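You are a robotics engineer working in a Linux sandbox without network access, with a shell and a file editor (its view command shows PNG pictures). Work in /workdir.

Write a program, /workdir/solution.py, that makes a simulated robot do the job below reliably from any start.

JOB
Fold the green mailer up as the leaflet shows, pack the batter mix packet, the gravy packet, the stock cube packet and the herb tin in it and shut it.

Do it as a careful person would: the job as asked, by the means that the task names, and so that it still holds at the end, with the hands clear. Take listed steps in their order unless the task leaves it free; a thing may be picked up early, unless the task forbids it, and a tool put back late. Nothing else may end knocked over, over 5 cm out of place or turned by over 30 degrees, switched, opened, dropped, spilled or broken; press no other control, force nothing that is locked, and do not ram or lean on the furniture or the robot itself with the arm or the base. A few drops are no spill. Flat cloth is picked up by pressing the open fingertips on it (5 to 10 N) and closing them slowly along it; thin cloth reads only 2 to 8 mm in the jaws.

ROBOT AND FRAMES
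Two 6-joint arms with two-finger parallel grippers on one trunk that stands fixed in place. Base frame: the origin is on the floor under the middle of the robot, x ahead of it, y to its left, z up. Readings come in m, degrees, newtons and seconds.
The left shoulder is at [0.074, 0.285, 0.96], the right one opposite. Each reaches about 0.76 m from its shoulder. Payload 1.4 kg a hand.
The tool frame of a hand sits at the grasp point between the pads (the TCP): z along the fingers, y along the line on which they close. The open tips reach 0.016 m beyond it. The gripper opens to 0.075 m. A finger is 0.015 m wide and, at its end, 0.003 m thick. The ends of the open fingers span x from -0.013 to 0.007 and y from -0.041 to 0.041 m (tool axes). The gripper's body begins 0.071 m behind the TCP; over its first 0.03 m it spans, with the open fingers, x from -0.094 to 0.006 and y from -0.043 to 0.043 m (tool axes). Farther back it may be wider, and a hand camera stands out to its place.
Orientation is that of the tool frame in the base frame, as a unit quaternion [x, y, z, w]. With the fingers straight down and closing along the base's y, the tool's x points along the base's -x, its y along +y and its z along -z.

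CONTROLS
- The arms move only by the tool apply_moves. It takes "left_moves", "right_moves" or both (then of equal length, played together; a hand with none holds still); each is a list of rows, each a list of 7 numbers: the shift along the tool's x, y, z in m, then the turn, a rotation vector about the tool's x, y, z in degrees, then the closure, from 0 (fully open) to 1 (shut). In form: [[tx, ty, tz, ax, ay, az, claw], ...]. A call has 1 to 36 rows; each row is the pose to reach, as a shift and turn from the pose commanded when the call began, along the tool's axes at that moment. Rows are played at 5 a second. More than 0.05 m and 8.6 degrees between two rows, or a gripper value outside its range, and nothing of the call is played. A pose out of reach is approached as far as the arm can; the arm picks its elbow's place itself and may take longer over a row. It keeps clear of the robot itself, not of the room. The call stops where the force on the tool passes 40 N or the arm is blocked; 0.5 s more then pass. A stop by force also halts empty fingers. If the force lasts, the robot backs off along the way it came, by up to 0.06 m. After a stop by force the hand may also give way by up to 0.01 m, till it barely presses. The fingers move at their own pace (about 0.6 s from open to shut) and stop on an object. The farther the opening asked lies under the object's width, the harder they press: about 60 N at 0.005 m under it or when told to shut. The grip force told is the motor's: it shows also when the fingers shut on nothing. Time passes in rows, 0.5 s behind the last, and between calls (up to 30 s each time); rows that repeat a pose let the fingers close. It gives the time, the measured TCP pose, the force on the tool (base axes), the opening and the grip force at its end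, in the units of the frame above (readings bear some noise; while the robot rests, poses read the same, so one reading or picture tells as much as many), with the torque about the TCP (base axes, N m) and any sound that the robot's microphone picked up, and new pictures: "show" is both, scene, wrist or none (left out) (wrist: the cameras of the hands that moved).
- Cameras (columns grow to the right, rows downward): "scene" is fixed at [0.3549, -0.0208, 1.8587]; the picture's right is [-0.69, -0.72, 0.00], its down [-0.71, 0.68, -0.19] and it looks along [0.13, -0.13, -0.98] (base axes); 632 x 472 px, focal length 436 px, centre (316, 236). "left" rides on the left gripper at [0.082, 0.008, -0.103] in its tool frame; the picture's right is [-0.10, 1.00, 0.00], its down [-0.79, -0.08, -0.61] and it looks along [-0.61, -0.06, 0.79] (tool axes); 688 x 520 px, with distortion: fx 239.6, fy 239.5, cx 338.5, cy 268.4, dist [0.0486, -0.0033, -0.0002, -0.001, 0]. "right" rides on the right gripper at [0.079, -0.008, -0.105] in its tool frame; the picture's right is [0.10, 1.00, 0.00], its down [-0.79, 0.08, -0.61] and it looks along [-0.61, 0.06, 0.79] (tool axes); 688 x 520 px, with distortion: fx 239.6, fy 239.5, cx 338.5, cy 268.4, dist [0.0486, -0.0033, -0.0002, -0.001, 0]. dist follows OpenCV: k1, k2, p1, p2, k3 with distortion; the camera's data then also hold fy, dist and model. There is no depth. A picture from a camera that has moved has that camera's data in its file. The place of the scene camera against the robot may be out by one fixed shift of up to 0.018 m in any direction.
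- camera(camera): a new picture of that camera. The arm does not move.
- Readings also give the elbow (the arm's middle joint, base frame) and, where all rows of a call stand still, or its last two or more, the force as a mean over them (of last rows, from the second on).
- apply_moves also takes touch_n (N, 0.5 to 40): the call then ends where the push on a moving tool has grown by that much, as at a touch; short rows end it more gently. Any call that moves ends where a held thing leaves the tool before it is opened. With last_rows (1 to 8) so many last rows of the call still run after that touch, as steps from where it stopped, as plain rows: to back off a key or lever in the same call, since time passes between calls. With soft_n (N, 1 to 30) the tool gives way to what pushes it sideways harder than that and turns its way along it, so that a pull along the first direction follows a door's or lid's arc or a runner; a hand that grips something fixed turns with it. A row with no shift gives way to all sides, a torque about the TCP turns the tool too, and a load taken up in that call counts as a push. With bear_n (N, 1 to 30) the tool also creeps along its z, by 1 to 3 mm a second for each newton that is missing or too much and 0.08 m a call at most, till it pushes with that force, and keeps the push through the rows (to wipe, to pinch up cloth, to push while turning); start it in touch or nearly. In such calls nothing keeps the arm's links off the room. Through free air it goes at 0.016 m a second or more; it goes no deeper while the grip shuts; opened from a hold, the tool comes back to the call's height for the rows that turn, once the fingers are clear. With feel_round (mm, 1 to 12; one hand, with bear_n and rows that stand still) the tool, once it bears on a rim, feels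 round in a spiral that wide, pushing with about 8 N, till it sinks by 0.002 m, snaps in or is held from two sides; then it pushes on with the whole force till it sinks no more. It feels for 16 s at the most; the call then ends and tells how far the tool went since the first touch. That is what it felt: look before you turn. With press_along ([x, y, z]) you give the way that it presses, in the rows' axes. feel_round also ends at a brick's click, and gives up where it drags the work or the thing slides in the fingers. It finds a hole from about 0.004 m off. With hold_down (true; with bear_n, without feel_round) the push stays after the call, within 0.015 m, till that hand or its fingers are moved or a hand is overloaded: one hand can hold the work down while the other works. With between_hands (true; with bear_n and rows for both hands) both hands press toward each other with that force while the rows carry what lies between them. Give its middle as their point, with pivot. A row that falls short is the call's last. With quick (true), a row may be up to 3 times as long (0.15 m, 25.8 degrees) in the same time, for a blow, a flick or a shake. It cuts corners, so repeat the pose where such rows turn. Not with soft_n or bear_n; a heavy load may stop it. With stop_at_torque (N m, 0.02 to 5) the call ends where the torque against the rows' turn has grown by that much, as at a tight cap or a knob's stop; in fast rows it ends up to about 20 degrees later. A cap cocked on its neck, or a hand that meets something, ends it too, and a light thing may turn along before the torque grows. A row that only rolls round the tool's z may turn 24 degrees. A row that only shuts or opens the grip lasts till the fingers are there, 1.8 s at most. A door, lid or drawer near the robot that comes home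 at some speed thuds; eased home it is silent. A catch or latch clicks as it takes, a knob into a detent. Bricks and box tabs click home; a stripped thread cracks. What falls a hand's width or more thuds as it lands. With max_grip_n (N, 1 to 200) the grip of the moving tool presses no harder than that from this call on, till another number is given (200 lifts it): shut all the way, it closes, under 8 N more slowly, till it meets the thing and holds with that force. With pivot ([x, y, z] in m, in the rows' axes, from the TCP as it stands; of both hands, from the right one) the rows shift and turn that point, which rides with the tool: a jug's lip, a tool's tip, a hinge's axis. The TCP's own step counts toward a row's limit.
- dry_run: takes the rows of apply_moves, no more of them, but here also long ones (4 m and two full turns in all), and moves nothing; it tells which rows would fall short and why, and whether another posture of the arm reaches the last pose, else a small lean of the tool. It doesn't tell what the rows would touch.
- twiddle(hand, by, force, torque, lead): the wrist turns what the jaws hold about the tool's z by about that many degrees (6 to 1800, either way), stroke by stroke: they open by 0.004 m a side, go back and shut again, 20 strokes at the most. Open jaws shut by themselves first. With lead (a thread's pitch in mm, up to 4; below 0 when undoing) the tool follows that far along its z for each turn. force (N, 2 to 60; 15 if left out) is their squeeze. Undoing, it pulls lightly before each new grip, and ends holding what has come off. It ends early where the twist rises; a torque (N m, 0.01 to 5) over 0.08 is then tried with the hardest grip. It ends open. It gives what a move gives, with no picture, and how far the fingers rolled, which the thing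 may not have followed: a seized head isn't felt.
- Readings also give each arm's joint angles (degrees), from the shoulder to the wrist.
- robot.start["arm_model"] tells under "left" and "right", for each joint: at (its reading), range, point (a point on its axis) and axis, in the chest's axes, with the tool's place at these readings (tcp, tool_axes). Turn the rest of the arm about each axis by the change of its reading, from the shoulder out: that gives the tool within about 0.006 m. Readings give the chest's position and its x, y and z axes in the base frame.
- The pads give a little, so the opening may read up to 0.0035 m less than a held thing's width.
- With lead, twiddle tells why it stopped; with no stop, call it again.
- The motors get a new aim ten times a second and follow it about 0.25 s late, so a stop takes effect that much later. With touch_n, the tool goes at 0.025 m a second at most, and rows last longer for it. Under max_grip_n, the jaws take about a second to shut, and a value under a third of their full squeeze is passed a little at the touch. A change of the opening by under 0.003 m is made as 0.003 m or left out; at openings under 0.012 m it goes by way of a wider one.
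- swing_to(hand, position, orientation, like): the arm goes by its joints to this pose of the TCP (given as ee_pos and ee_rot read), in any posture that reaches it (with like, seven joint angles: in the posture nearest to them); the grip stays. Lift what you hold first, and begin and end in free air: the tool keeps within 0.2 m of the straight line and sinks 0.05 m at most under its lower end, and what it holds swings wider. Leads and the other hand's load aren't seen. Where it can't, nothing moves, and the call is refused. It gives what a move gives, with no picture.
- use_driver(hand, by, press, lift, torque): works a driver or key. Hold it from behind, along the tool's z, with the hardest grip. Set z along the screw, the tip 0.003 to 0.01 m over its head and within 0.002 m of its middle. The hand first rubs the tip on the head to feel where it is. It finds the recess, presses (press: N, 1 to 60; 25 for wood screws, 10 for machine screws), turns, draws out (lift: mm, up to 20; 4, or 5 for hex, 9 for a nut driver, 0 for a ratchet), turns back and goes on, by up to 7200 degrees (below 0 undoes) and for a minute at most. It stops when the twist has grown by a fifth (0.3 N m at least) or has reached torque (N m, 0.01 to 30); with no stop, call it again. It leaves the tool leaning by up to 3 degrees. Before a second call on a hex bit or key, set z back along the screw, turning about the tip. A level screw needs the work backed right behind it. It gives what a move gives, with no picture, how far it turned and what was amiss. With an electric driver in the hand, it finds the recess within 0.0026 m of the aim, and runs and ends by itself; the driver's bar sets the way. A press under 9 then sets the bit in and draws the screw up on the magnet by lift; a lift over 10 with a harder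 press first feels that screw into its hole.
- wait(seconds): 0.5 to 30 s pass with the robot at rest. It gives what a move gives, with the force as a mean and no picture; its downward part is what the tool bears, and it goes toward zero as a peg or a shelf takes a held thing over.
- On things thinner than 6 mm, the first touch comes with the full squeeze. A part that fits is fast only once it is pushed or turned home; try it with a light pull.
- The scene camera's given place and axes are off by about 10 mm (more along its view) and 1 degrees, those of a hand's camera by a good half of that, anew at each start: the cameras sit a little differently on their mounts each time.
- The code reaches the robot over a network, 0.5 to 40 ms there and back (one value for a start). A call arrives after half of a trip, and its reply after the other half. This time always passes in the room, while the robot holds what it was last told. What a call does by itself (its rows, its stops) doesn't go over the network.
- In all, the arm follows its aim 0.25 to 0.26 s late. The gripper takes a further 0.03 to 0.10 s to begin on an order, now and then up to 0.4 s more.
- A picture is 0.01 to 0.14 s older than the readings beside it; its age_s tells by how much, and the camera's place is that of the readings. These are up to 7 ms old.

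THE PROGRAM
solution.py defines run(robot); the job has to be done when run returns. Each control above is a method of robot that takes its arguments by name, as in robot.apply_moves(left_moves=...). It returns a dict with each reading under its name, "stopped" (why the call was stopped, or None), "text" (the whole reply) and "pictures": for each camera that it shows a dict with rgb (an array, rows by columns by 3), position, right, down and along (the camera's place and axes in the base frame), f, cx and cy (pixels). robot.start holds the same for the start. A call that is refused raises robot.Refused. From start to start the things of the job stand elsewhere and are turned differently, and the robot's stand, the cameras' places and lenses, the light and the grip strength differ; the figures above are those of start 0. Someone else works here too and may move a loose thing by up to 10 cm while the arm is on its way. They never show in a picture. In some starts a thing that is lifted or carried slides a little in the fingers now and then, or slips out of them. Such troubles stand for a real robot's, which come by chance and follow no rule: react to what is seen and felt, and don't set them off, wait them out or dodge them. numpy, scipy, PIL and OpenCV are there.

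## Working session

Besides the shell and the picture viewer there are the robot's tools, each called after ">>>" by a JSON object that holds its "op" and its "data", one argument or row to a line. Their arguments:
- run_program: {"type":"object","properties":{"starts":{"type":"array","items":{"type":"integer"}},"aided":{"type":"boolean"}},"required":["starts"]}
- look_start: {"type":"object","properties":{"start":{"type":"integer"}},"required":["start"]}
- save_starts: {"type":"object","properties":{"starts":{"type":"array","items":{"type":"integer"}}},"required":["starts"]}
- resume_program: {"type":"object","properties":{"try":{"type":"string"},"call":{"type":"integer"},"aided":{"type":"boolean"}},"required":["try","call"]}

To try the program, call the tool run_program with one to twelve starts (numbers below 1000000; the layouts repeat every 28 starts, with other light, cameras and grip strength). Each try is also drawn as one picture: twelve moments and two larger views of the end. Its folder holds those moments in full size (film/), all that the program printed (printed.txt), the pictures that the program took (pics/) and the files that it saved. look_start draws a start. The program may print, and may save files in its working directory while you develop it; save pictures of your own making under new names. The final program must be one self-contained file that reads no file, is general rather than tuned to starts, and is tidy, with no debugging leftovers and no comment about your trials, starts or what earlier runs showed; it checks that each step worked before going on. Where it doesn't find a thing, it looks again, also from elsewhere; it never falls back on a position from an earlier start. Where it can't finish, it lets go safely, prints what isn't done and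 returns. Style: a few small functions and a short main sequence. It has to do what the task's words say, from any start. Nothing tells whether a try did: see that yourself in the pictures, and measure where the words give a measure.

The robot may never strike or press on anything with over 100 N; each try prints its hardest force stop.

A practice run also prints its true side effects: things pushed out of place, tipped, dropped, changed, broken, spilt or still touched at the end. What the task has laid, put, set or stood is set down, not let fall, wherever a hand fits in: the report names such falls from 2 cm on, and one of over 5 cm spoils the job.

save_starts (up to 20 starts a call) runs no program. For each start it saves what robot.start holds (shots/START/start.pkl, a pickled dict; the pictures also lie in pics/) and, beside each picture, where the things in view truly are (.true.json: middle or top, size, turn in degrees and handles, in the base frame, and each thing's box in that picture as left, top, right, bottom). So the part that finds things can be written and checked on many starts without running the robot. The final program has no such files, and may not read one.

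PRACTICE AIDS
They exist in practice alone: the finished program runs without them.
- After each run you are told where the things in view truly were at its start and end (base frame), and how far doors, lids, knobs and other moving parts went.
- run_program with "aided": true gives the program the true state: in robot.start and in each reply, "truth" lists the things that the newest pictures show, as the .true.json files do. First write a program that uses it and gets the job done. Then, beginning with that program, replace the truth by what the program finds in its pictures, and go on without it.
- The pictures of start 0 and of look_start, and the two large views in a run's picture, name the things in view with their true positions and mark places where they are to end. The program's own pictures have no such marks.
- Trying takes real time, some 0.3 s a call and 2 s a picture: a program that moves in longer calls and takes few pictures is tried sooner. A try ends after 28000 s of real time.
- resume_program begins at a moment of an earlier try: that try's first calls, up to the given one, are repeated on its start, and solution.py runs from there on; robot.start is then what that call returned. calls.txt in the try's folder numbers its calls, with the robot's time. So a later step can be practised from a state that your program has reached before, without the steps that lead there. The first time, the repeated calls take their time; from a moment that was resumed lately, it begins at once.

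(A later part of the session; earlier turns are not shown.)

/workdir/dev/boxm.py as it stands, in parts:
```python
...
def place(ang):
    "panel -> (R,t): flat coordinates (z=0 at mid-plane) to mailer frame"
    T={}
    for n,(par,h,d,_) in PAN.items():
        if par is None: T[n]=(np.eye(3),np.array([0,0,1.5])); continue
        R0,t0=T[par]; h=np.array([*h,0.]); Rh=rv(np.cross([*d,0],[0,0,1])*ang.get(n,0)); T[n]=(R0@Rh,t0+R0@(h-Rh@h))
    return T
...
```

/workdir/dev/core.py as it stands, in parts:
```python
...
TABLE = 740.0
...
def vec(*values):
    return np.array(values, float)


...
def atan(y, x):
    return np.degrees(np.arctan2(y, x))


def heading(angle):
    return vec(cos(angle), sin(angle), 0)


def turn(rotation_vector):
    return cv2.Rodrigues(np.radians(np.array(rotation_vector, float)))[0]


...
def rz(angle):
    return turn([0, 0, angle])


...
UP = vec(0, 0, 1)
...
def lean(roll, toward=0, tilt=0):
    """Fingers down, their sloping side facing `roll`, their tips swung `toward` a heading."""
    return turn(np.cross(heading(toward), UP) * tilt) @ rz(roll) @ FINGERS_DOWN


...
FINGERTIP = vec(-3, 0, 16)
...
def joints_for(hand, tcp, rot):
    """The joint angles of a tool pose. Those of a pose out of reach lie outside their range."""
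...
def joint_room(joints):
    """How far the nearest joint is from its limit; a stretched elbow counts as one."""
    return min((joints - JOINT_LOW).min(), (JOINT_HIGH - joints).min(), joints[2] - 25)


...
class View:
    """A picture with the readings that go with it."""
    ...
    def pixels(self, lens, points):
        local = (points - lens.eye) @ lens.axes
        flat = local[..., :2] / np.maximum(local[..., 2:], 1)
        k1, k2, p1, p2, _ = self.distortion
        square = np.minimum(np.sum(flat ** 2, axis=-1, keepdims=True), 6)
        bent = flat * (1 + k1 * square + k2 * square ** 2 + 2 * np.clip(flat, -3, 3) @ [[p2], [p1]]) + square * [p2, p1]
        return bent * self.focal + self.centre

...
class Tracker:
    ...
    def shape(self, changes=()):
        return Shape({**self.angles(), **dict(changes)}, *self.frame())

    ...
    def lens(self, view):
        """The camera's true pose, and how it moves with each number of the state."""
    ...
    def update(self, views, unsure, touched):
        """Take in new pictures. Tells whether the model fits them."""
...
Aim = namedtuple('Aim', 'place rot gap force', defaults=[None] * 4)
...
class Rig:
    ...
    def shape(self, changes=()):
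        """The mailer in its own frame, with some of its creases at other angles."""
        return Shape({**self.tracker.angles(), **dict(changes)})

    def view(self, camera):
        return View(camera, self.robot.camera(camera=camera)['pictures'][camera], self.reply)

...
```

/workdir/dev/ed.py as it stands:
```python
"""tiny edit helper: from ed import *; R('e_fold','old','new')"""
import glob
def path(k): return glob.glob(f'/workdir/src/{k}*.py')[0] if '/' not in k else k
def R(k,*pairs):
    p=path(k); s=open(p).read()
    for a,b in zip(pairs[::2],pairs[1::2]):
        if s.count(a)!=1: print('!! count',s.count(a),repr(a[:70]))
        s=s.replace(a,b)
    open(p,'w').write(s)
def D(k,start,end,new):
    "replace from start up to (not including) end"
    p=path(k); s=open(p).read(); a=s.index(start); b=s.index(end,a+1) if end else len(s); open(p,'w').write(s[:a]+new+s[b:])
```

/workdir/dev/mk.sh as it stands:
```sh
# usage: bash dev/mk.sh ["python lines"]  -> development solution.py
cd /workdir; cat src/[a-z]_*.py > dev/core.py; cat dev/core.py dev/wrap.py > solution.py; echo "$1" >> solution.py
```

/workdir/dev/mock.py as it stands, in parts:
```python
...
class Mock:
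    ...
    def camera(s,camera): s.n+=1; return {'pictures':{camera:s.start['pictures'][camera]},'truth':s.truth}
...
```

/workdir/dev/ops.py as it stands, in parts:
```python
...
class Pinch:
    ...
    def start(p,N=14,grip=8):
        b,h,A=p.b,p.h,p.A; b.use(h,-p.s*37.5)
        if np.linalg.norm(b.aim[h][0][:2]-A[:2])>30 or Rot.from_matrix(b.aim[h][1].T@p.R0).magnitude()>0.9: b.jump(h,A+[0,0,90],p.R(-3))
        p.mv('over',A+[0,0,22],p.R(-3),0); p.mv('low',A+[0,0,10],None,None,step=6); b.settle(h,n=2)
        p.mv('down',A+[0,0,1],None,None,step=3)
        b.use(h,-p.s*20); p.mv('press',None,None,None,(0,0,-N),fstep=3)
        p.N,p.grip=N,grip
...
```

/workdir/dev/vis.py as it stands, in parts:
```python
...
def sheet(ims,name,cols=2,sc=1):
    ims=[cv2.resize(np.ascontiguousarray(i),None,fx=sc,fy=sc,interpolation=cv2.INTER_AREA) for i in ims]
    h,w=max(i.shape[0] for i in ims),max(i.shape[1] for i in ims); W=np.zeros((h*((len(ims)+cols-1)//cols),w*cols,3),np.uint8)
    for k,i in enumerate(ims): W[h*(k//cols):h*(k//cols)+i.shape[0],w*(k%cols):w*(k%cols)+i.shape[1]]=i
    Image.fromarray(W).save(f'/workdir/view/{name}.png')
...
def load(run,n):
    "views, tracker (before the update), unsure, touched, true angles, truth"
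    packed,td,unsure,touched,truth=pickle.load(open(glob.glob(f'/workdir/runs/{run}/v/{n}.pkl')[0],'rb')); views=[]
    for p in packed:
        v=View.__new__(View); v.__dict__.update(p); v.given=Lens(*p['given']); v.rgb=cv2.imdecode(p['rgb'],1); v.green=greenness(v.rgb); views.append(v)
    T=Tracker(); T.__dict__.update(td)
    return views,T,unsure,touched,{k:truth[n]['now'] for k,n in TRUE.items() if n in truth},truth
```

View /workdir/view/trays.png

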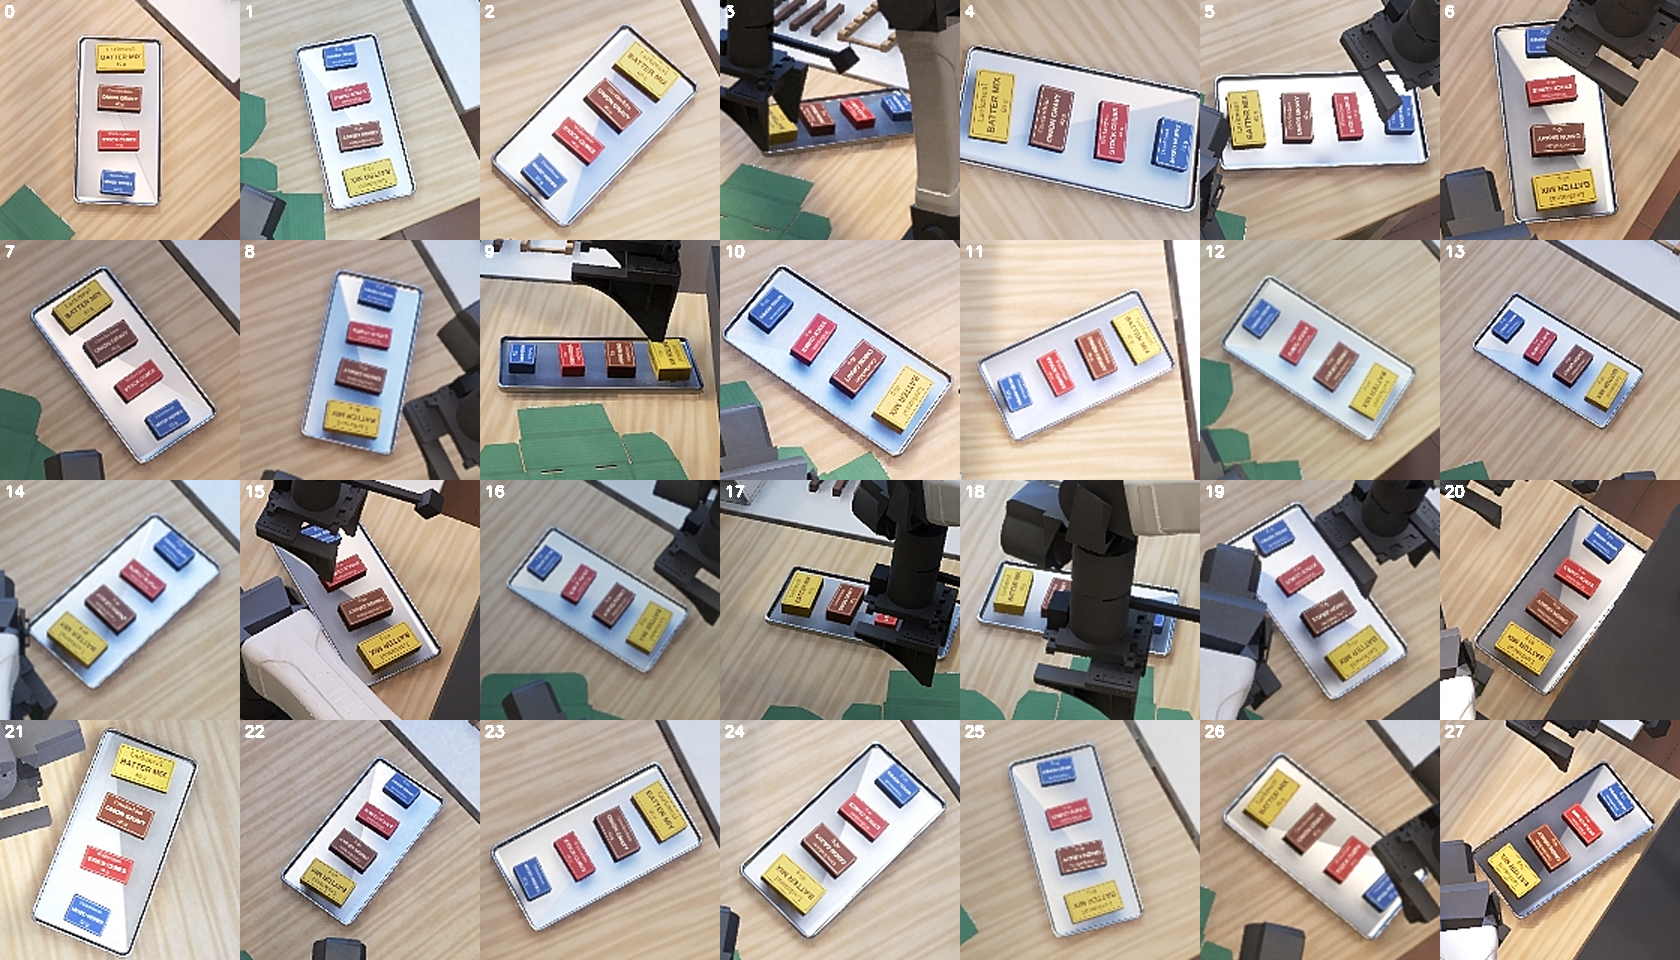

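```bash
cd /workdir; bash dev/mk.sh; cd dev; cat > items.py <<'E'
from vis import *
NAMES=['batter mix packet','gravy packet','stock cube packet','herb tin']
def start_views(s):
    r=pickle.load(open(f'/workdir/shots/{s}/start.pkl','rb')); out=[]
    for c in ('scene','right'):
        T={t['name']:t for t in json.load(open(f'/workdir/shots/{s}/pics/000_{c}.true.json'))['things']}
        out.append((View(c,r['pictures'][c],r),T))
    return out
E
python3 - <<'E'
from items import *
import matplotlib; matplotlib.use('Agg')
E
python3 - <<'E'
from items import *
rows={n:[] for n in NAMES+['wood']}
for s in range(28):
  for v,T in start_views(s):
    for n in NAMES:
        if n in T and 'box' in T[n]:
            l,t,r,b=T[n]['box']; cx,cy=(l+r)//2,(t+b)//2; k=max(2,min(r-l,b-t)//4)
            p=v.rgb[max(cy-k,0):cy+k+1,max(cx-k,0):cx+k+1].reshape(-1,3).astype(float)
            sat=(p.max(1)-p.min(1))/(p.max(1)+10); p=p[sat>=np.median(sat)]
            m=np.median(p,0); h=cv2.cvtColor(np.float32([[m/255]]),cv2.COLOR_RGB2HSV)[0,0]
            rows[n].append((s,v.camera[0],int(h[0]) if h[0]<300 else int(h[0])-360,round(float(h[1]),2),round(float(h[2]),2)))
for n in NAMES: print(n,' '.join(f'{a}{b}:{c},{int(d*100)},{int(e*100)}' for a,b,c,d,e in rows[n]))
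E
```

```text
batter mix packet 0s:44,53,97 0r:45,46,79 1s:53,45,77 1r:54,43,88 2s:47,44,81 2r:49,40,88 3s:47,52,87 3r:45,75,64 4s:44,55,75 4r:49,62,75 5s:46,50,71 5r:47,59,75 6s:42,68,75 6r:48,57,77 7s:43,54,62 8s:44,61,71 8r:49,53,65 9s:45,73,64 9r:46,63,84 10s:42,42,93 10r:45,36,90 11s:46,42,92 12s:50,54,79 12r:46,57,78 13s:45,56,71 13r:50,46,94 14s:50,48,70 14r:47,65,80 15s:42,69,65 15r:49,61,76 16s:51,54,60 16r:48,49,85 17s:49,56,72 17r:44,81,36 18s:51,49,78 18r:49,54,67 19s:47,59,73 19r:51,56,81 20s:44,71,74 20r:48,68,76 21s:50,56,85 21r:48,53,71 22s:48,56,60 22r:48,64,56 23s:48,52,78 23r:48,34,86 24s:47,50,81 24r:49,57,86 25s:47,53,77 25r:48,57,77 26s:44,57,78 26r:43,56,69 27s:45,65,84 27r:44,63,71
gravy packet 0s:12,55,55 1s:1,26,51 1r:13,40,63 2s:5,41,60 2r:9,46,64 3s:5,45,56 3r:13,62,56 4s:1,34,49 4r:13,45,47 5s:4,33,53 5r:7,43,49 6s:12,54,44 6r:6,36,46 7s:0,33,37 7r:12,59,13 8s:0,32,46 8r:-18,26,40 9s:12,63,45 9r:9,52,56 10s:-1,40,63 10r:8,41,67 11s:8,45,69 11r:12,59,65 12s:8,32,51 12r:15,52,54 13s:-7,33,42 13r:4,34,57 14s:-15,24,45 14r:12,49,50 15s:12,51,41 15r:11,40,47 16s:-9,27,39 16r:-8,26,53 17s:10,51,42 17r:15,60,45 18s:217,40,24 18r:4,34,48 19s:5,34,46 19r:4,35,47 20s:14,59,47 20r:15,53,46 21s:12,52,61 21r:4,37,56 22s:-9,30,40 23s:0,32,47 23r:-2,28,56 24s:5,35,57 24r:12,47,62 25s:3,34,52 25r:13,49,50 26s:13,45,51 26r:-3,34,48 27s:15,66,57 27r:15,61,57
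stock cube packet 0s:1,64,76 0r:0,63,76 1s:-12,45,65 1r:-6,46,81 2s:-5,53,76 3s:-4,56,68 3r:0,65,77 4s:-11,55,68 5s:-7,50,72 5r:-6,56,70 6s:-2,60,65 6r:-11,52,65 7s:-6,56,57 7r:-2,63,56 8s:-12,54,65 8r:-20,56,38 9s:-3,69,71 9r:-3,56,83 10s:-14,56,76 10r:-3,70,27 11s:-2,52,85 11r:0,68,87 12s:-6,47,67 12r:1,62,43 13s:-15,54,61 13r:-3,70,30 14s:-17,46,66 14r:-3,59,75 15s:-3,60,57 15r:-6,52,66 16s:-17,45,55 16r:-13,49,71 17s:-2,67,56 17r:1,67,66 18r:-6,49,67 19s:-7,46,66 19r:-9,51,67 20s:2,68,69 20r:1,67,69 21s:-1,56,84 21r:-11,47,69 22s:-14,55,57 22r:-8,53,73 23s:-7,54,67 23r:-5,50,76 24s:-7,48,76 24r:-3,53,82 25s:-7,48,70 25r:-3,59,67 26s:2,56,74 26r:-7,56,73 27s:1,68,76 27r:3,66,77
herb tin 0s:223,55,67 0r:220,61,71 1s:218,61,75 2s:220,53,75 2r:219,62,80 3s:220,59,70 3r:220,57,73 4s:220,61,75 5s:222,57,73 5r:224,56,71 6s:224,57,65 6r:222,61,73 7s:224,59,56 7r:222,64,61 8s:222,59,67 9s:221,70,67 9r:222,54,77 10s:220,65,71 10r:220,57,81 11s:219,55,82 11r:220,63,80 12s:220,56,69 12r:220,60,68 13s:222,64,67 13r:222,60,36 14s:221,62,76 14r:221,62,80 15s:223,56,61 15r:222,56,71 16s:220,61,63 16r:222,57,71 17r:220,66,64 18s:219,62,75 18r:221,57,69 19s:223,53,68 19r:222,60,71 20s:222,61,64 20r:221,64,69 21s:220,57,86 21r:219,55,68 22s:222,66,67 22r:220,62,82 23s:223,59,66 24s:220,55,78 24r:220,54,85 25s:220,56,69 25r:219,62,70 26s:224,54,63 26r:224,56,68 27s:222,60,69 27r:222,56,67Traceback (most recent call last):
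  File "<stdin>", line 2, in <module>
ModuleNotFoundError: No module named 'matplotlib'
```

```bash
cd /workdir/dev; python3 - <<'E'
from items import *
ims=[]
for s in (0,3,7,9,14,16,21,27):
  for v,T in start_views(s):
    if v.camera=='right' and s not in (3,9,14,21): continue
    c=np.mean([T[n]['centre'] for n in NAMES if n in T],0)*1000
    g=np.dstack(np.meshgrid(c[0]+np.arange(-180,180,1.5),c[1]+np.arange(-180,180,1.5))); g=np.dstack([g,np.full(g.shape[:2],TABLE+24)])
    px=v.pixels(v.given,g).astype(np.float32); rgb=cv2.remap(v.rgb,px,None,cv2.INTER_LINEAR)
    r,gr,b=cv2.split(np.log(rgb.astype(np.float32)+6)); u=cv2.medianBlur(r-2*gr+b,5); w=cv2.medianBlur(r-b,5)
    cm=lambda a:cv2.applyColorMap(np.uint8(np.clip(a*110+128,0,255)),cv2.COLORMAP_JET)[...,::-1]
    ims.append(np.vstack([rgb,cm(u)]))
sheet(ims,'tint',6)
E
python3 - <<'E'
from items import *
# least lean that reaches each item
for s in range(28):
    T={}
    for v,t in start_views(s): T.update(t)
    out=[]
    for n in NAMES:
        if n not in T: out.append('?'); continue
        c=vec(*T[n]['centre'])*1000; c[2]=TABLE+14; best=[]
        for roll in (T[n]['yaw'],T[n]['yaw']+180):
            for a in range(-36,41,4):
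                for b in range(-20,21,4):
                    R=lean(roll,roll,a); R=turn(heading(roll)*b)@R
                    if min(joint_room(joints_for('right',c+h*UP-R@FINGERTIP,R)) for h in (0,40))>4: best.append((abs(a-12)+3*abs(b),a,b))
        d=np.hypot(*(c[:2]-[60,-300]))
        out.append(f'{d:.0f}:'+(str(min(best)[1:]) if best else 'NO'))
    print(s,*out)
E
```

```text
0 503:(12, 0) 444:(12, 0) 390:(12, 0) 345:(12, 0)
1 340:(12, 0) 407:(12, 0) 477:(12, 0) 548:(16, -4)
2 526:(12, 0) 489:(12, 0) 461:(12, 0) 444:(12, 0)
3 480:(12, 0) 413:(12, 0) 348:(12, 0) 289:(12, 0)
4 364:(12, 0) 412:(12, 0) 466:(12, 0) 527:(12, 0)
5 454:(12, 0) 411:(12, 0) 378:(12, 0) 359:(12, 0)
6 263:(12, 0) 288:(12, 0) 328:(12, 0) 378:(12, 0)
7 613:(12, -20) 541:(12, -4) 470:(12, 0) 401:(12, 0)
8 408:(12, 0) 462:(12, 0) 522:(12, 0) 584:(36, 0)
9 173:(12, 0) 245:(12, 0) 318:(12, 0) 392:(12, 0)
10 445:(12, 0) 519:(12, 0) 593:(12, -16) 667:NO
11 428:(12, 0) 388:(12, 0) 358:(12, 0) 343:(12, 0)
12 387:(12, 0) 459:(12, 0) 533:(12, -4) 606:(12, -20)
13 451:(12, 0) 524:(12, -4) 598:(16, 16) 672:NO
14 431:(12, 0) 420:(12, 0) 421:(12, 0) 435:(12, 0)
15 236:(12, 0) 267:(12, 0) 312:(12, 0) 368:(12, 0)
16 346:(12, 0) 420:(12, 0) 494:(12, 0) 568:(12, -12)
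17 548:(12, -8) 475:(12, 0) 403:(12, 0) 332:(12, 0)
18 541:(12, -4) 471:(12, 0) 402:(12, 0) 336:(12, 0)
19 212:(12, 0) 283:(12, 0) 355:(12, 0) 428:(12, 0)
20 257:(12, 0) 208:(12, 0) 176:(12, 0) 172:(12, 0)
21 476:(12, 0) 429:(12, 0) 390:(12, 0) 363:(12, 0)
22 484:(12, 0) 485:(12, 0) 498:(12, 0) 521:(12, 0)
23 548:(16, 0) 523:(12, 0) 509:(12, 0) 505:(12, 0)
24 393:(12, 0) 389:(12, 0) 400:(12, 0) 424:(12, 0)
25 355:(12, 0) 417:(12, 0) 482:(12, 0) 550:(24, 0)
26 486:(12, 0) 414:(12, 0) 343:(12, 0) 274:(12, 0)
27 289:(12, 0) 243:(12, 0) 215:(12, 0) 210:(12, 0)
```

View /workdir/view/tint.png

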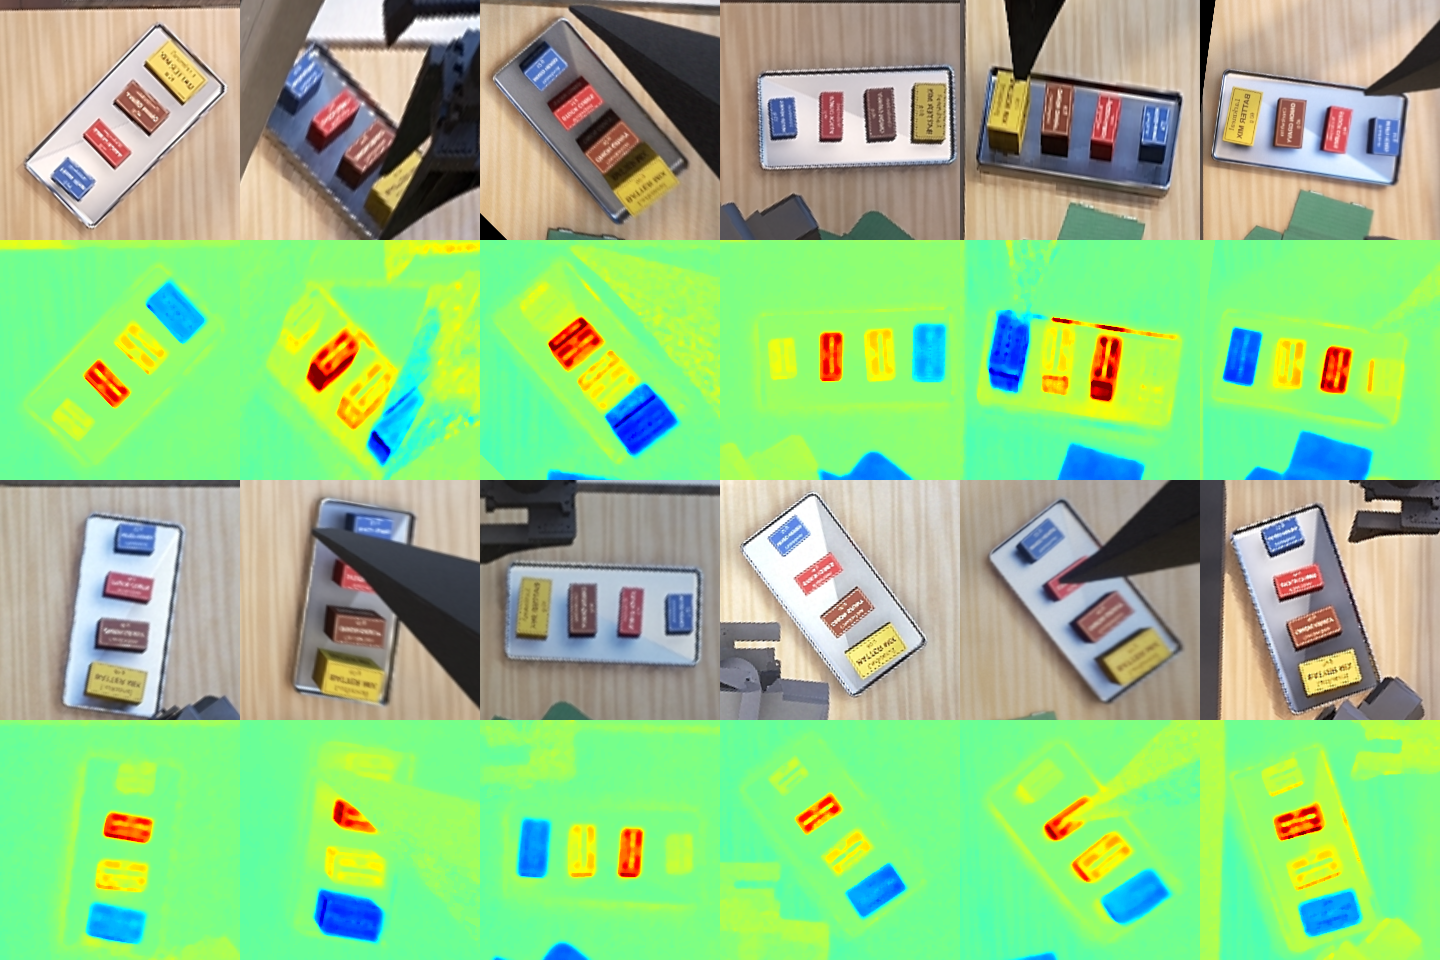

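```bash
cd /workdir; cat > src/f_pack.py <<'E'


# ---------------------------------------------------------------- finding the things to pack

Item = namedtuple('Item', 'name size pinkness warmth slot')
ITEMS = (
    Item('batter mix packet', (85, 48, 22), (-3, -0.17), (0.25, 4), (-36, -22)),
    Item('gravy packet', (75, 42, 21), (0.16, 0.66), (0.1, 4), (41, 32)),
    Item('stock cube packet', (70, 34, 19), (0.6, 4), (0.2, 4), (-43, 34)),
    Item('herb tin', (58, 40, 20), (-0.3, 0.6), (-4, -0.62), (49, -24)),
)
CELL = 1.5
WHOLE_TABLE = Aim(vec(470, -40, TABLE + 23), np.eye(3)), (330, 510)


def likeness(view, lens, item, plane, reach):
    """A map of a plane: 1 where the picture has the item's colour, and -1 where it hasn't."""
    cells = np.dstack(np.meshgrid(*(np.arange(-half, half + 0.1, CELL) for half in reach)))
    rgb = cv2.remap(view.rgb, np.float32(view.pixels(lens, plane.place + cells @ plane.rot.T[:2])), None, cv2.INTER_LINEAR)
    unlettered = cv2.morphologyEx(cv2.blur(rgb, (2, 2)), cv2.MORPH_OPEN, cv2.getStructuringElement(cv2.MORPH_ELLIPSE, (7, 7)))
    red, green, blue = cv2.split(np.log(unlettered + np.float32(6)))
    margins = [np.minimum(tint - low, high - tint) for tint, (low, high) in
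               ((red - 2 * green + blue, item.pinkness), (red - blue, item.warmth))]
    return np.clip(np.minimum(*margins) / 0.05, -1, 1)


def stencil(item, yaw, eye):
    """1 on the item's top and -1 round it, leaving out where the eye sees its sides and their mirror image."""
    top = vec((1, 1), (-1, 1), (-1, -1), (1, -1)) * item.size[:2] / 2 @ rz(-yaw)[:2, :2]
    mirrored = top + np.clip((eye[:2] - top) * 2 * item.size[2] / (eye[2] + 2 * item.size[2]), -45, 45)
    on_top, outline = np.zeros((2, 141, 141), np.uint8)
    for picture, corners in ((on_top, top), (outline, np.r_[top, mirrored])):
        cv2.fillConvexPoly(picture, cv2.convexHull(np.int32((corners / CELL + 70) * 16)), 1, shift=4)
    return np.float32(on_top) + outline - cv2.dilate(outline, np.ones((9, 9)))


def find(view, lens, item, plane, reach):
    """The pose of the item's top in a plane, if the picture shows it within reach of the plane's middle."""
    for reach, yaws in ((reach, range(-90, 90, 10)), ((24, 24), range(-14, 15))):
        evidence, eye = likeness(view, lens, item, plane, vec(*reach) + 70 * CELL), (lens.eye - plane.place) @ plane.rot
        fits = []
        for yaw in yaws:
            weights = stencil(item, yaw, eye)
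            _, score, _, cell = cv2.minMaxLoc(cv2.matchTemplate(evidence, weights, cv2.TM_CCORR))
            fits.append((score / abs(weights).sum(), yaw, cell))
        score, yaw, cell = max(fits)
        plane = Aim(plane.place + plane.rot[:, :2] @ (vec(*cell) * CELL - reach), plane.rot @ rz(yaw))
    return plane, score
E
bash dev/mk.sh; cd dev; cat > findtest.py <<'E'
from items import *
t0=time.time(); bad=[]; good={'scene':[],'right':[]}
for s in map(int,sys.argv[1:]):
    VT=start_views(s); T={}
    for v,t in VT: T.update(t)
    for v,t in VT:
        res=[]
        for it in ITEMS:
            if it.name not in T: continue
            p,sc=find(v,v.given,it,*WHOLE_TABLE); e=p.place[:2]-vec(*T[it.name]['centre'][:2])*1000; dy=(atan(p.rot[1,0],p.rot[0,0])-T[it.name]['yaw']+90)%180-90
            res.append((it.name[0],sc,e,dy,p))
        ok=[r for r in res if np.hypot(*r[2])<70 and r[1]>.6]; m=np.median([r[2] for r in ok],0) if ok else 0
        print(s,v.camera[0],' '.join(f"{n}:{sc:.2f}"+(f"({np.hypot(*(e-m)):.0f},{dy:.0f})" if np.hypot(*e)<70 else f"X({p.place[0]:.0f},{p.place[1]:.0f})") for n,sc,e,dy,p in res),end=' | ' if v.camera=='scene' else '\n')
print(time.time()-t0)
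E
python3 findtest.py $(seq 0 27)
```

```text
0 s b:0.94(6,-4) g:0.92(0,0) s:0.81(2,4) h:0.43(2,-4) | 0 r b:0.92(13,-2) g:0.10X(443,-282) s:0.58(4,14) h:0.74(13,-11)
1 s b:0.91(1,-3) g:0.75(0,4) s:0.64(3,-2) h:0.86(2,3) | 1 r b:0.97(3,1) g:0.67(3,5) s:0.52(8,-5) h:0.14X(792,-506)
2 s b:0.93(7,2) g:0.90(0,5) s:0.64(6,5) h:0.32(9,24) | 2 r b:0.96(9,-3) g:0.46(14,18) s:-0.02X(666,-319) h:0.65(9,30)
3 s b:0.77(20,-20) g:0.88(15,-1) s:0.76(0,3) h:0.59(4,-7) | 3 r b:0.89(13,2) g:0.84(2,0) s:0.91(2,2) h:0.80(9,7)
4 s b:0.91(0,-1) g:0.83(1,-2) s:0.88(0,-4) h:0.86(2,1) | 4 r b:0.97(6,-1) g:0.70(6,12) s:-0.02X(721,146) h:0.01X(764,-345)
5 s b:0.96(2,-2) g:0.91(1,0) s:0.82(1,-1) h:0.60(7,-16) | 5 r b:0.56(10,-17) g:0.91(3,-5) s:0.78(3,-11) h:0.57(9,-6)
6 s b:0.97(4,1) g:0.91(1,-1) s:0.93(1,-1) h:0.38(9,-72) | 6 r b:0.97(2,0) g:0.94(1,1) s:0.97(1,-1) h:0.82(1,8)
7 s b:0.93(6,-1) g:0.95(1,1) s:0.85(1,0) h:0.73(1,5) | 7 r b:-0.18X(607,298) g:0.24(27,-72) s:0.96(3,0) h:0.93(3,-5)
8 s b:0.95(2,0) g:0.82(1,3) s:0.90(1,2) h:0.85(4,2) | 8 r b:0.93(1,9) g:0.74(1,8) s:0.51(20,-37) h:0.00X(472,-321)
9 s b:0.93(7,1) g:0.90(3,0) s:0.95(4,0) h:0.82(3,-5) | 9 r b:0.88(2,-1) g:0.89(1,0) s:0.92(3,0) h:0.65(1,-5)
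10 s b:0.79(3,-1) g:0.79(1,-2) s:0.88(0,-4) h:0.90(1,-9) | 10 r b:0.87(6,-5) g:0.88(7,-12) s:0.89(4,-4) h:0.85(11,1)
11 s b:0.86(2,2) g:0.89(2,0) s:0.61(2,-6) h:0.32(5,0) | 11 r b:-0.20X(280,-201) g:0.66(43,3) s:0.97(2,1) h:0.92(8,3)
12 s b:0.88(1,-1) g:0.65(2,-5) s:0.45(2,-4) h:0.64(4,2) | 12 r b:0.95(13,-1) g:0.73(2,-5) s:0.92(2,2) h:0.81(8,-5)
13 s b:0.89(3,2) g:0.73(2,7) s:0.87(2,-3) h:0.87(4,2) | 13 r b:0.27(38,-68) g:0.55(36,-81) s:0.55(49,-87) h:0.56(65,2)
14 s b:0.97(2,-1) g:0.69(1,-8) s:0.78(4,0) h:0.90(1,5) | 14 r b:0.94(14,0) g:0.89(0,1) s:0.48(19,20) h:0.70(6,-5)
15 s b:0.96(4,0) g:0.94(0,-2) s:0.76(6,7) h:0.28(1,-4) | 15 r b:0.64(0,0) g:0.75(1,-1) s:0.79(0,-3) h:0.80(1,2)
16 s b:0.86(4,0) g:0.65(2,-1) s:0.67(2,-3) h:0.81(2,2) | 16 r b:0.90(6,6) g:0.69(2,-1) s:0.79(2,2) h:0.77(12,78)
17 s b:0.96(4,0) g:0.93(4,1) s:0.47(38,72) h:-0.02(28,-23) | 17 r b:0.71(30,-39) g:0.61(15,45) s:0.95(3,3) h:0.97(2,3)
18 s b:0.97(0,-2) g:0.29(9,-15) s:-0.05X(499,-93) h:0.23(37,56) | 18 r b:0.93(1,3) g:0.88(1,5) s:0.81(2,2) h:0.78(1,2)
19 s b:0.91(3,0) g:0.81(0,-3) s:0.62(2,1) h:0.48(4,0) | 19 r b:0.94(7,2) g:0.89(1,3) s:0.94(1,1) h:0.92(12,6)
20 s b:0.94(3,2) g:0.85(1,0) s:0.90(3,1) h:0.79(3,2) | 20 r b:0.81(0,1) g:0.44(9,-10) s:0.34(7,-14) h:0.00(20,72)
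21 s b:0.88(1,3) g:0.72(1,0) s:0.44(4,-10) h:0.47(2,-4) | 21 r b:0.97(9,-2) g:0.95(2,0) s:0.24(8,-2) h:0.60(8,-5)
22 s b:0.94(2,-1) g:0.82(3,1) s:0.89(3,4) h:0.91(2,0) | 22 r b:0.28(29,38) g:-0.04X(153,-565) s:0.48(4,15) h:0.88(0,-5)
23 s b:0.97(9,-2) g:0.91(1,0) s:0.88(1,4) h:0.73(2,0) | 23 r b:0.78(6,1) g:0.84(1,-3) s:0.91(6,-6) h:0.02X(743,-575)
24 s b:0.92(2,0) g:0.89(1,0) s:0.68(3,5) h:0.69(1,0) | 24 r b:0.96(1,4) g:0.88(1,3) s:0.12(23,49) h:0.50(12,-4)
25 s b:0.95(2,0) g:0.83(1,1) s:0.68(1,1) h:0.57(5,0) | 25 r b:0.97(17,0) g:0.84(2,-3) s:0.96(2,0) h:0.90(7,-4)
26 s b:0.93(2,-1) g:0.64(2,-4) s:0.50(3,4) h:0.17(19,43) | 26 r b:0.92(4,-1) g:0.80(3,0) s:0.94(3,4) h:0.79(6,-1)
27 s b:0.98(3,2) g:0.92(2,0) s:0.91(4,-2) h:0.80(2,-7) | 27 r b:0.92(0,2) g:0.72(1,0) s:0.66(3,-2) h:0.59(7,-7)
35.71373629570007
```

```bash
cd /workdir/dev; python3 - <<'E'
from items import *
P={k:[] for k in 'bgshr'}
for s in range(28):
    VT=start_views(s)
    for v,t in VT:
        for it in ITEMS:
            p,sc=find(v,v.given,it,*WHOLE_TABLE)
            if sc<(0.3 if v.camera=='scene' else .55): continue
            cells=np.dstack(np.meshgrid(np.arange(-60,60,1.5),np.arange(-45,45,1.5)))
            rgb=cv2.remap(v.rgb,np.float32(v.pixels(v.given,p.place+cells@p.rot.T[:2])),None,1)
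            rgb=cv2.morphologyEx(cv2.blur(rgb,(2,2)),cv2.MORPH_OPEN,cv2.getStructuringElement(cv2.MORPH_ELLIPSE,(7,7)))
            d=(abs(cells)-vec(*it.size[:2])/2).max(2); rng=np.random.default_rng(0)
            P[it.name[0]]+=list(rng.choice(rgb[d<-4],30)); P['r']+=list(rng.choice(rgb[(d>9)&(d<14)],20))
pickle.dump(P,open('tints.pkl','wb'))
col={'b':(200,170,0),'g':(110,60,20),'s':(255,0,0),'h':(0,0,255),'r':(150,150,150)}; ims=[]
for f,k in ((lambda x:np.log(x+6.),200),(lambda x:np.log(x+100.),380),(lambda x:x*1.0,2.0)):
    im=np.full((600,600,3),255,np.uint8)
    for q in range(0,600,50): cv2.line(im,(q,0),(q,600),(225,225,225) if q!=300 else (0,0,0)); cv2.line(im,(0,q),(600,q),(225,225,225) if q!=300 else (0,0,0))
    for n in 'rbgsh':
        r,g,b=f(np.array(P[n])).T
        for x,y in zip(r-b,r-2*g+b): cv2.circle(im,(int(300+k*x),int(300-k*y)),1,col[n],-1)
    ims.append(im)
sheet(ims,'scatter',3)
E
```

```text
(no output)
```

View /workdir/view/scatter.png

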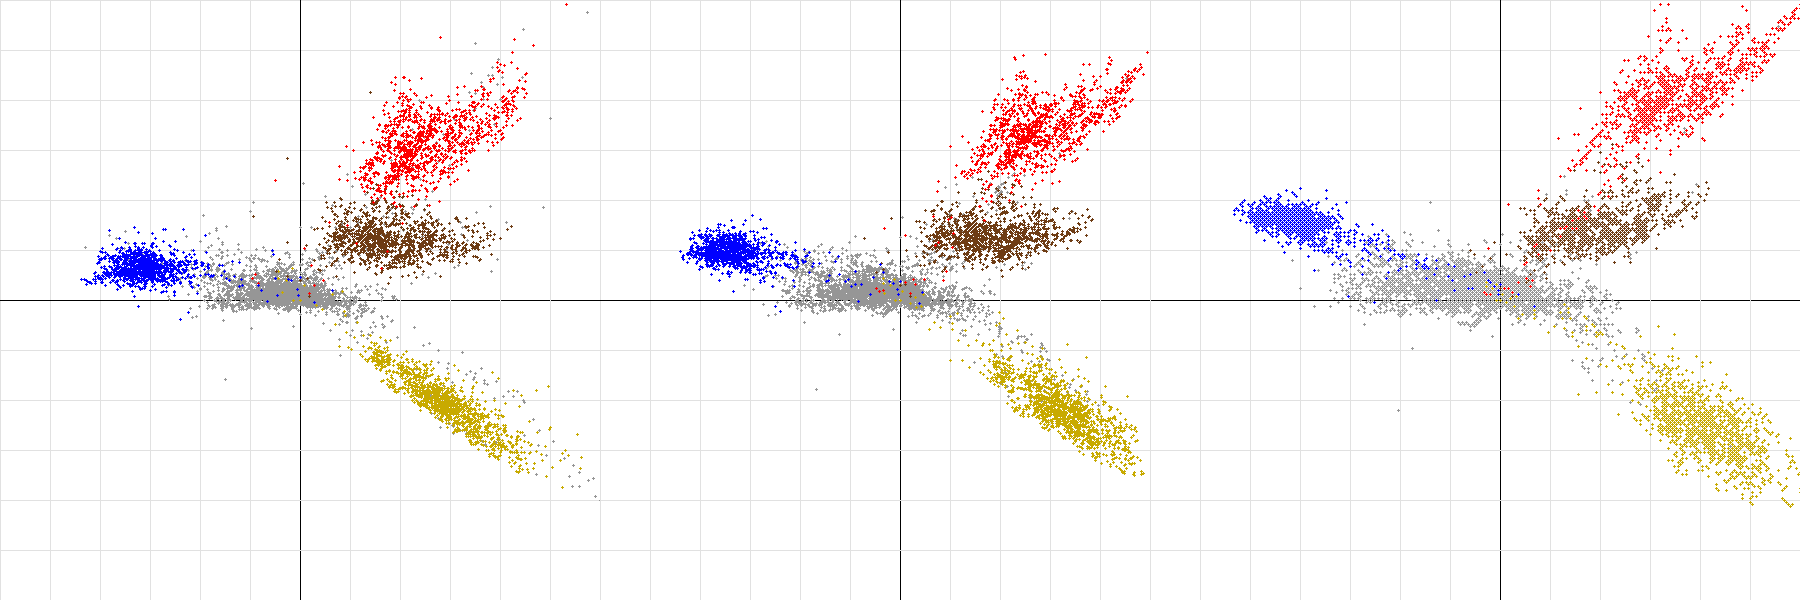

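```bash
cd /workdir/dev; python3 - <<'E'
from ed import *
R('f',"(-3, -0.17), (0.25, 4)","(-9, -0.12), (0.14, 9)","(0.16, 0.66), (0.1, 4)","(0.1, 0.38), (0.04, 9)","(0.6, 4), (0.2, 4)","(0.33, 9), (0.1, 9)",
 "(-0.3, 0.6), (-4, -0.62)","(-0.02, 9), (-9, -0.35)","np.float32(6)","np.float32(60)","/ 0.05, -1, 1","/ 0.04, -1, 1")
E
cd ..; bash dev/mk.sh; cd dev; python3 findtest.py $(seq 0 27) | cut -d'|' -f1 | paste - - 
```

```text
0 s b:0.95(6,-5) g:0.95(1,0) s:0.91(1,3) h:0.69(2,9) 	1 s b:0.94(1,1) g:0.81(1,0) s:0.87(2,-2) h:0.92(2,3) 
2 s b:0.95(8,0) g:0.91(2,2) s:0.87(3,4) h:0.66(3,10) 	3 s b:0.74(23,-24) g:0.89(10,1) s:0.95(2,-2) h:0.84(2,-9) 
4 s b:0.91(1,-1) g:0.88(1,-2) s:0.91(1,-4) h:0.91(2,-9) 	5 s b:0.96(1,-2) g:0.92(0,-1) s:0.95(1,-1) h:0.65(8,-12) 
6 s b:0.97(2,1) g:0.91(1,-2) s:0.94(2,-1) h:0.41(12,81) 	7 s b:0.92(6,-1) g:0.94(1,1) s:0.90(0,0) h:0.77(0,5) 
8 s b:0.95(1,0) g:0.88(1,2) s:0.92(1,-3) h:0.93(5,2) 	9 s b:0.92(3,2) g:0.93(7,1) s:0.95(0,0) h:0.85(7,-12) 
10 s b:0.81(3,-1) g:0.64X(188,14) s:0.91(0,-4) h:0.91(3,-6) 	11 s b:0.90(3,-3) g:0.94(2,0) s:0.88(1,-2) h:0.66(2,13) 
12 s b:0.90(1,3) g:0.75(1,-2) s:0.79(2,0) h:0.77(2,-1) 	13 s b:0.90(2,0) g:0.78(1,3) s:0.91(2,-3) h:0.92(3,2) 
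14 s b:0.97(2,-1) g:0.79(1,-2) s:0.90(3,0) h:0.95(1,2) 	15 s b:0.95(4,0) g:0.95(0,-2) s:0.73(5,7) h:0.33(1,-11) 
16 s b:0.88(3,2) g:0.70(1,-1) s:0.82(2,-3) h:0.88(4,2) 	17 s b:0.98(4,0) g:0.92(4,1) s:0.41(38,52) h:-0.08X(758,201) 
18 s b:0.97(0,-4) g:0.31(9,-15) s:-0.11X(733,284) h:0.20(46,56) 	19 s b:0.91(2,0) g:0.85(2,-2) s:0.85(2,1) h:0.76(4,6) 
20 s b:0.94(2,2) g:0.87(1,0) s:0.95(2,-3) h:0.85(3,2) 	21 s b:0.89(1,3) g:0.79(2,0) s:0.71(1,4) h:0.61(4,9) 
22 s b:0.93(1,-1) g:0.89(1,0) s:0.90(3,0) h:0.93(4,0) 	23 s b:0.97(8,-3) g:0.93(2,1) s:0.94(2,0) h:0.81(1,0) 
24 s b:0.93(2,0) g:0.92(1,0) s:0.89(4,0) h:0.86(2,0) 	25 s b:0.95(2,0) g:0.89(0,-0) s:0.92(2,1) h:0.80(3,-7) 
26 s b:0.93(3,-1) g:0.75(0,0) s:0.80(1,4) h:0.44(6,6) 	27 s b:0.98(2,1) g:0.94(1,-1) s:0.96(4,-2) h:0.87(1,3) 
36.298033714294434	
```

```bash
cd /workdir/dev; python3 - <<'E'
from items import *
ims=[]
for s in (0,10,13,20,9,27,12,6):
    v,T=start_views(s)[0]
    g=np.dstack(np.meshgrid(np.arange(950,50,-3.),np.arange(700,-700,-3.),indexing='ij')); g=np.dstack([g,np.full(g.shape[:2],TABLE)])
    im=cv2.remap(v.rgb,np.float32(v.pixels(v.given,g)),None,1)
    for x in (200,800): cv2.line(im,(0,(950-x)//3),(500,(950-x)//3),(255,0,255))
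    for y in (-550,0,450): cv2.line(im,((700-y)//3,0),((700-y)//3,500),(255,0,255))
    ims.append(im)
sheet(ims,'tables',3)
E
```

```text
(no output)
```

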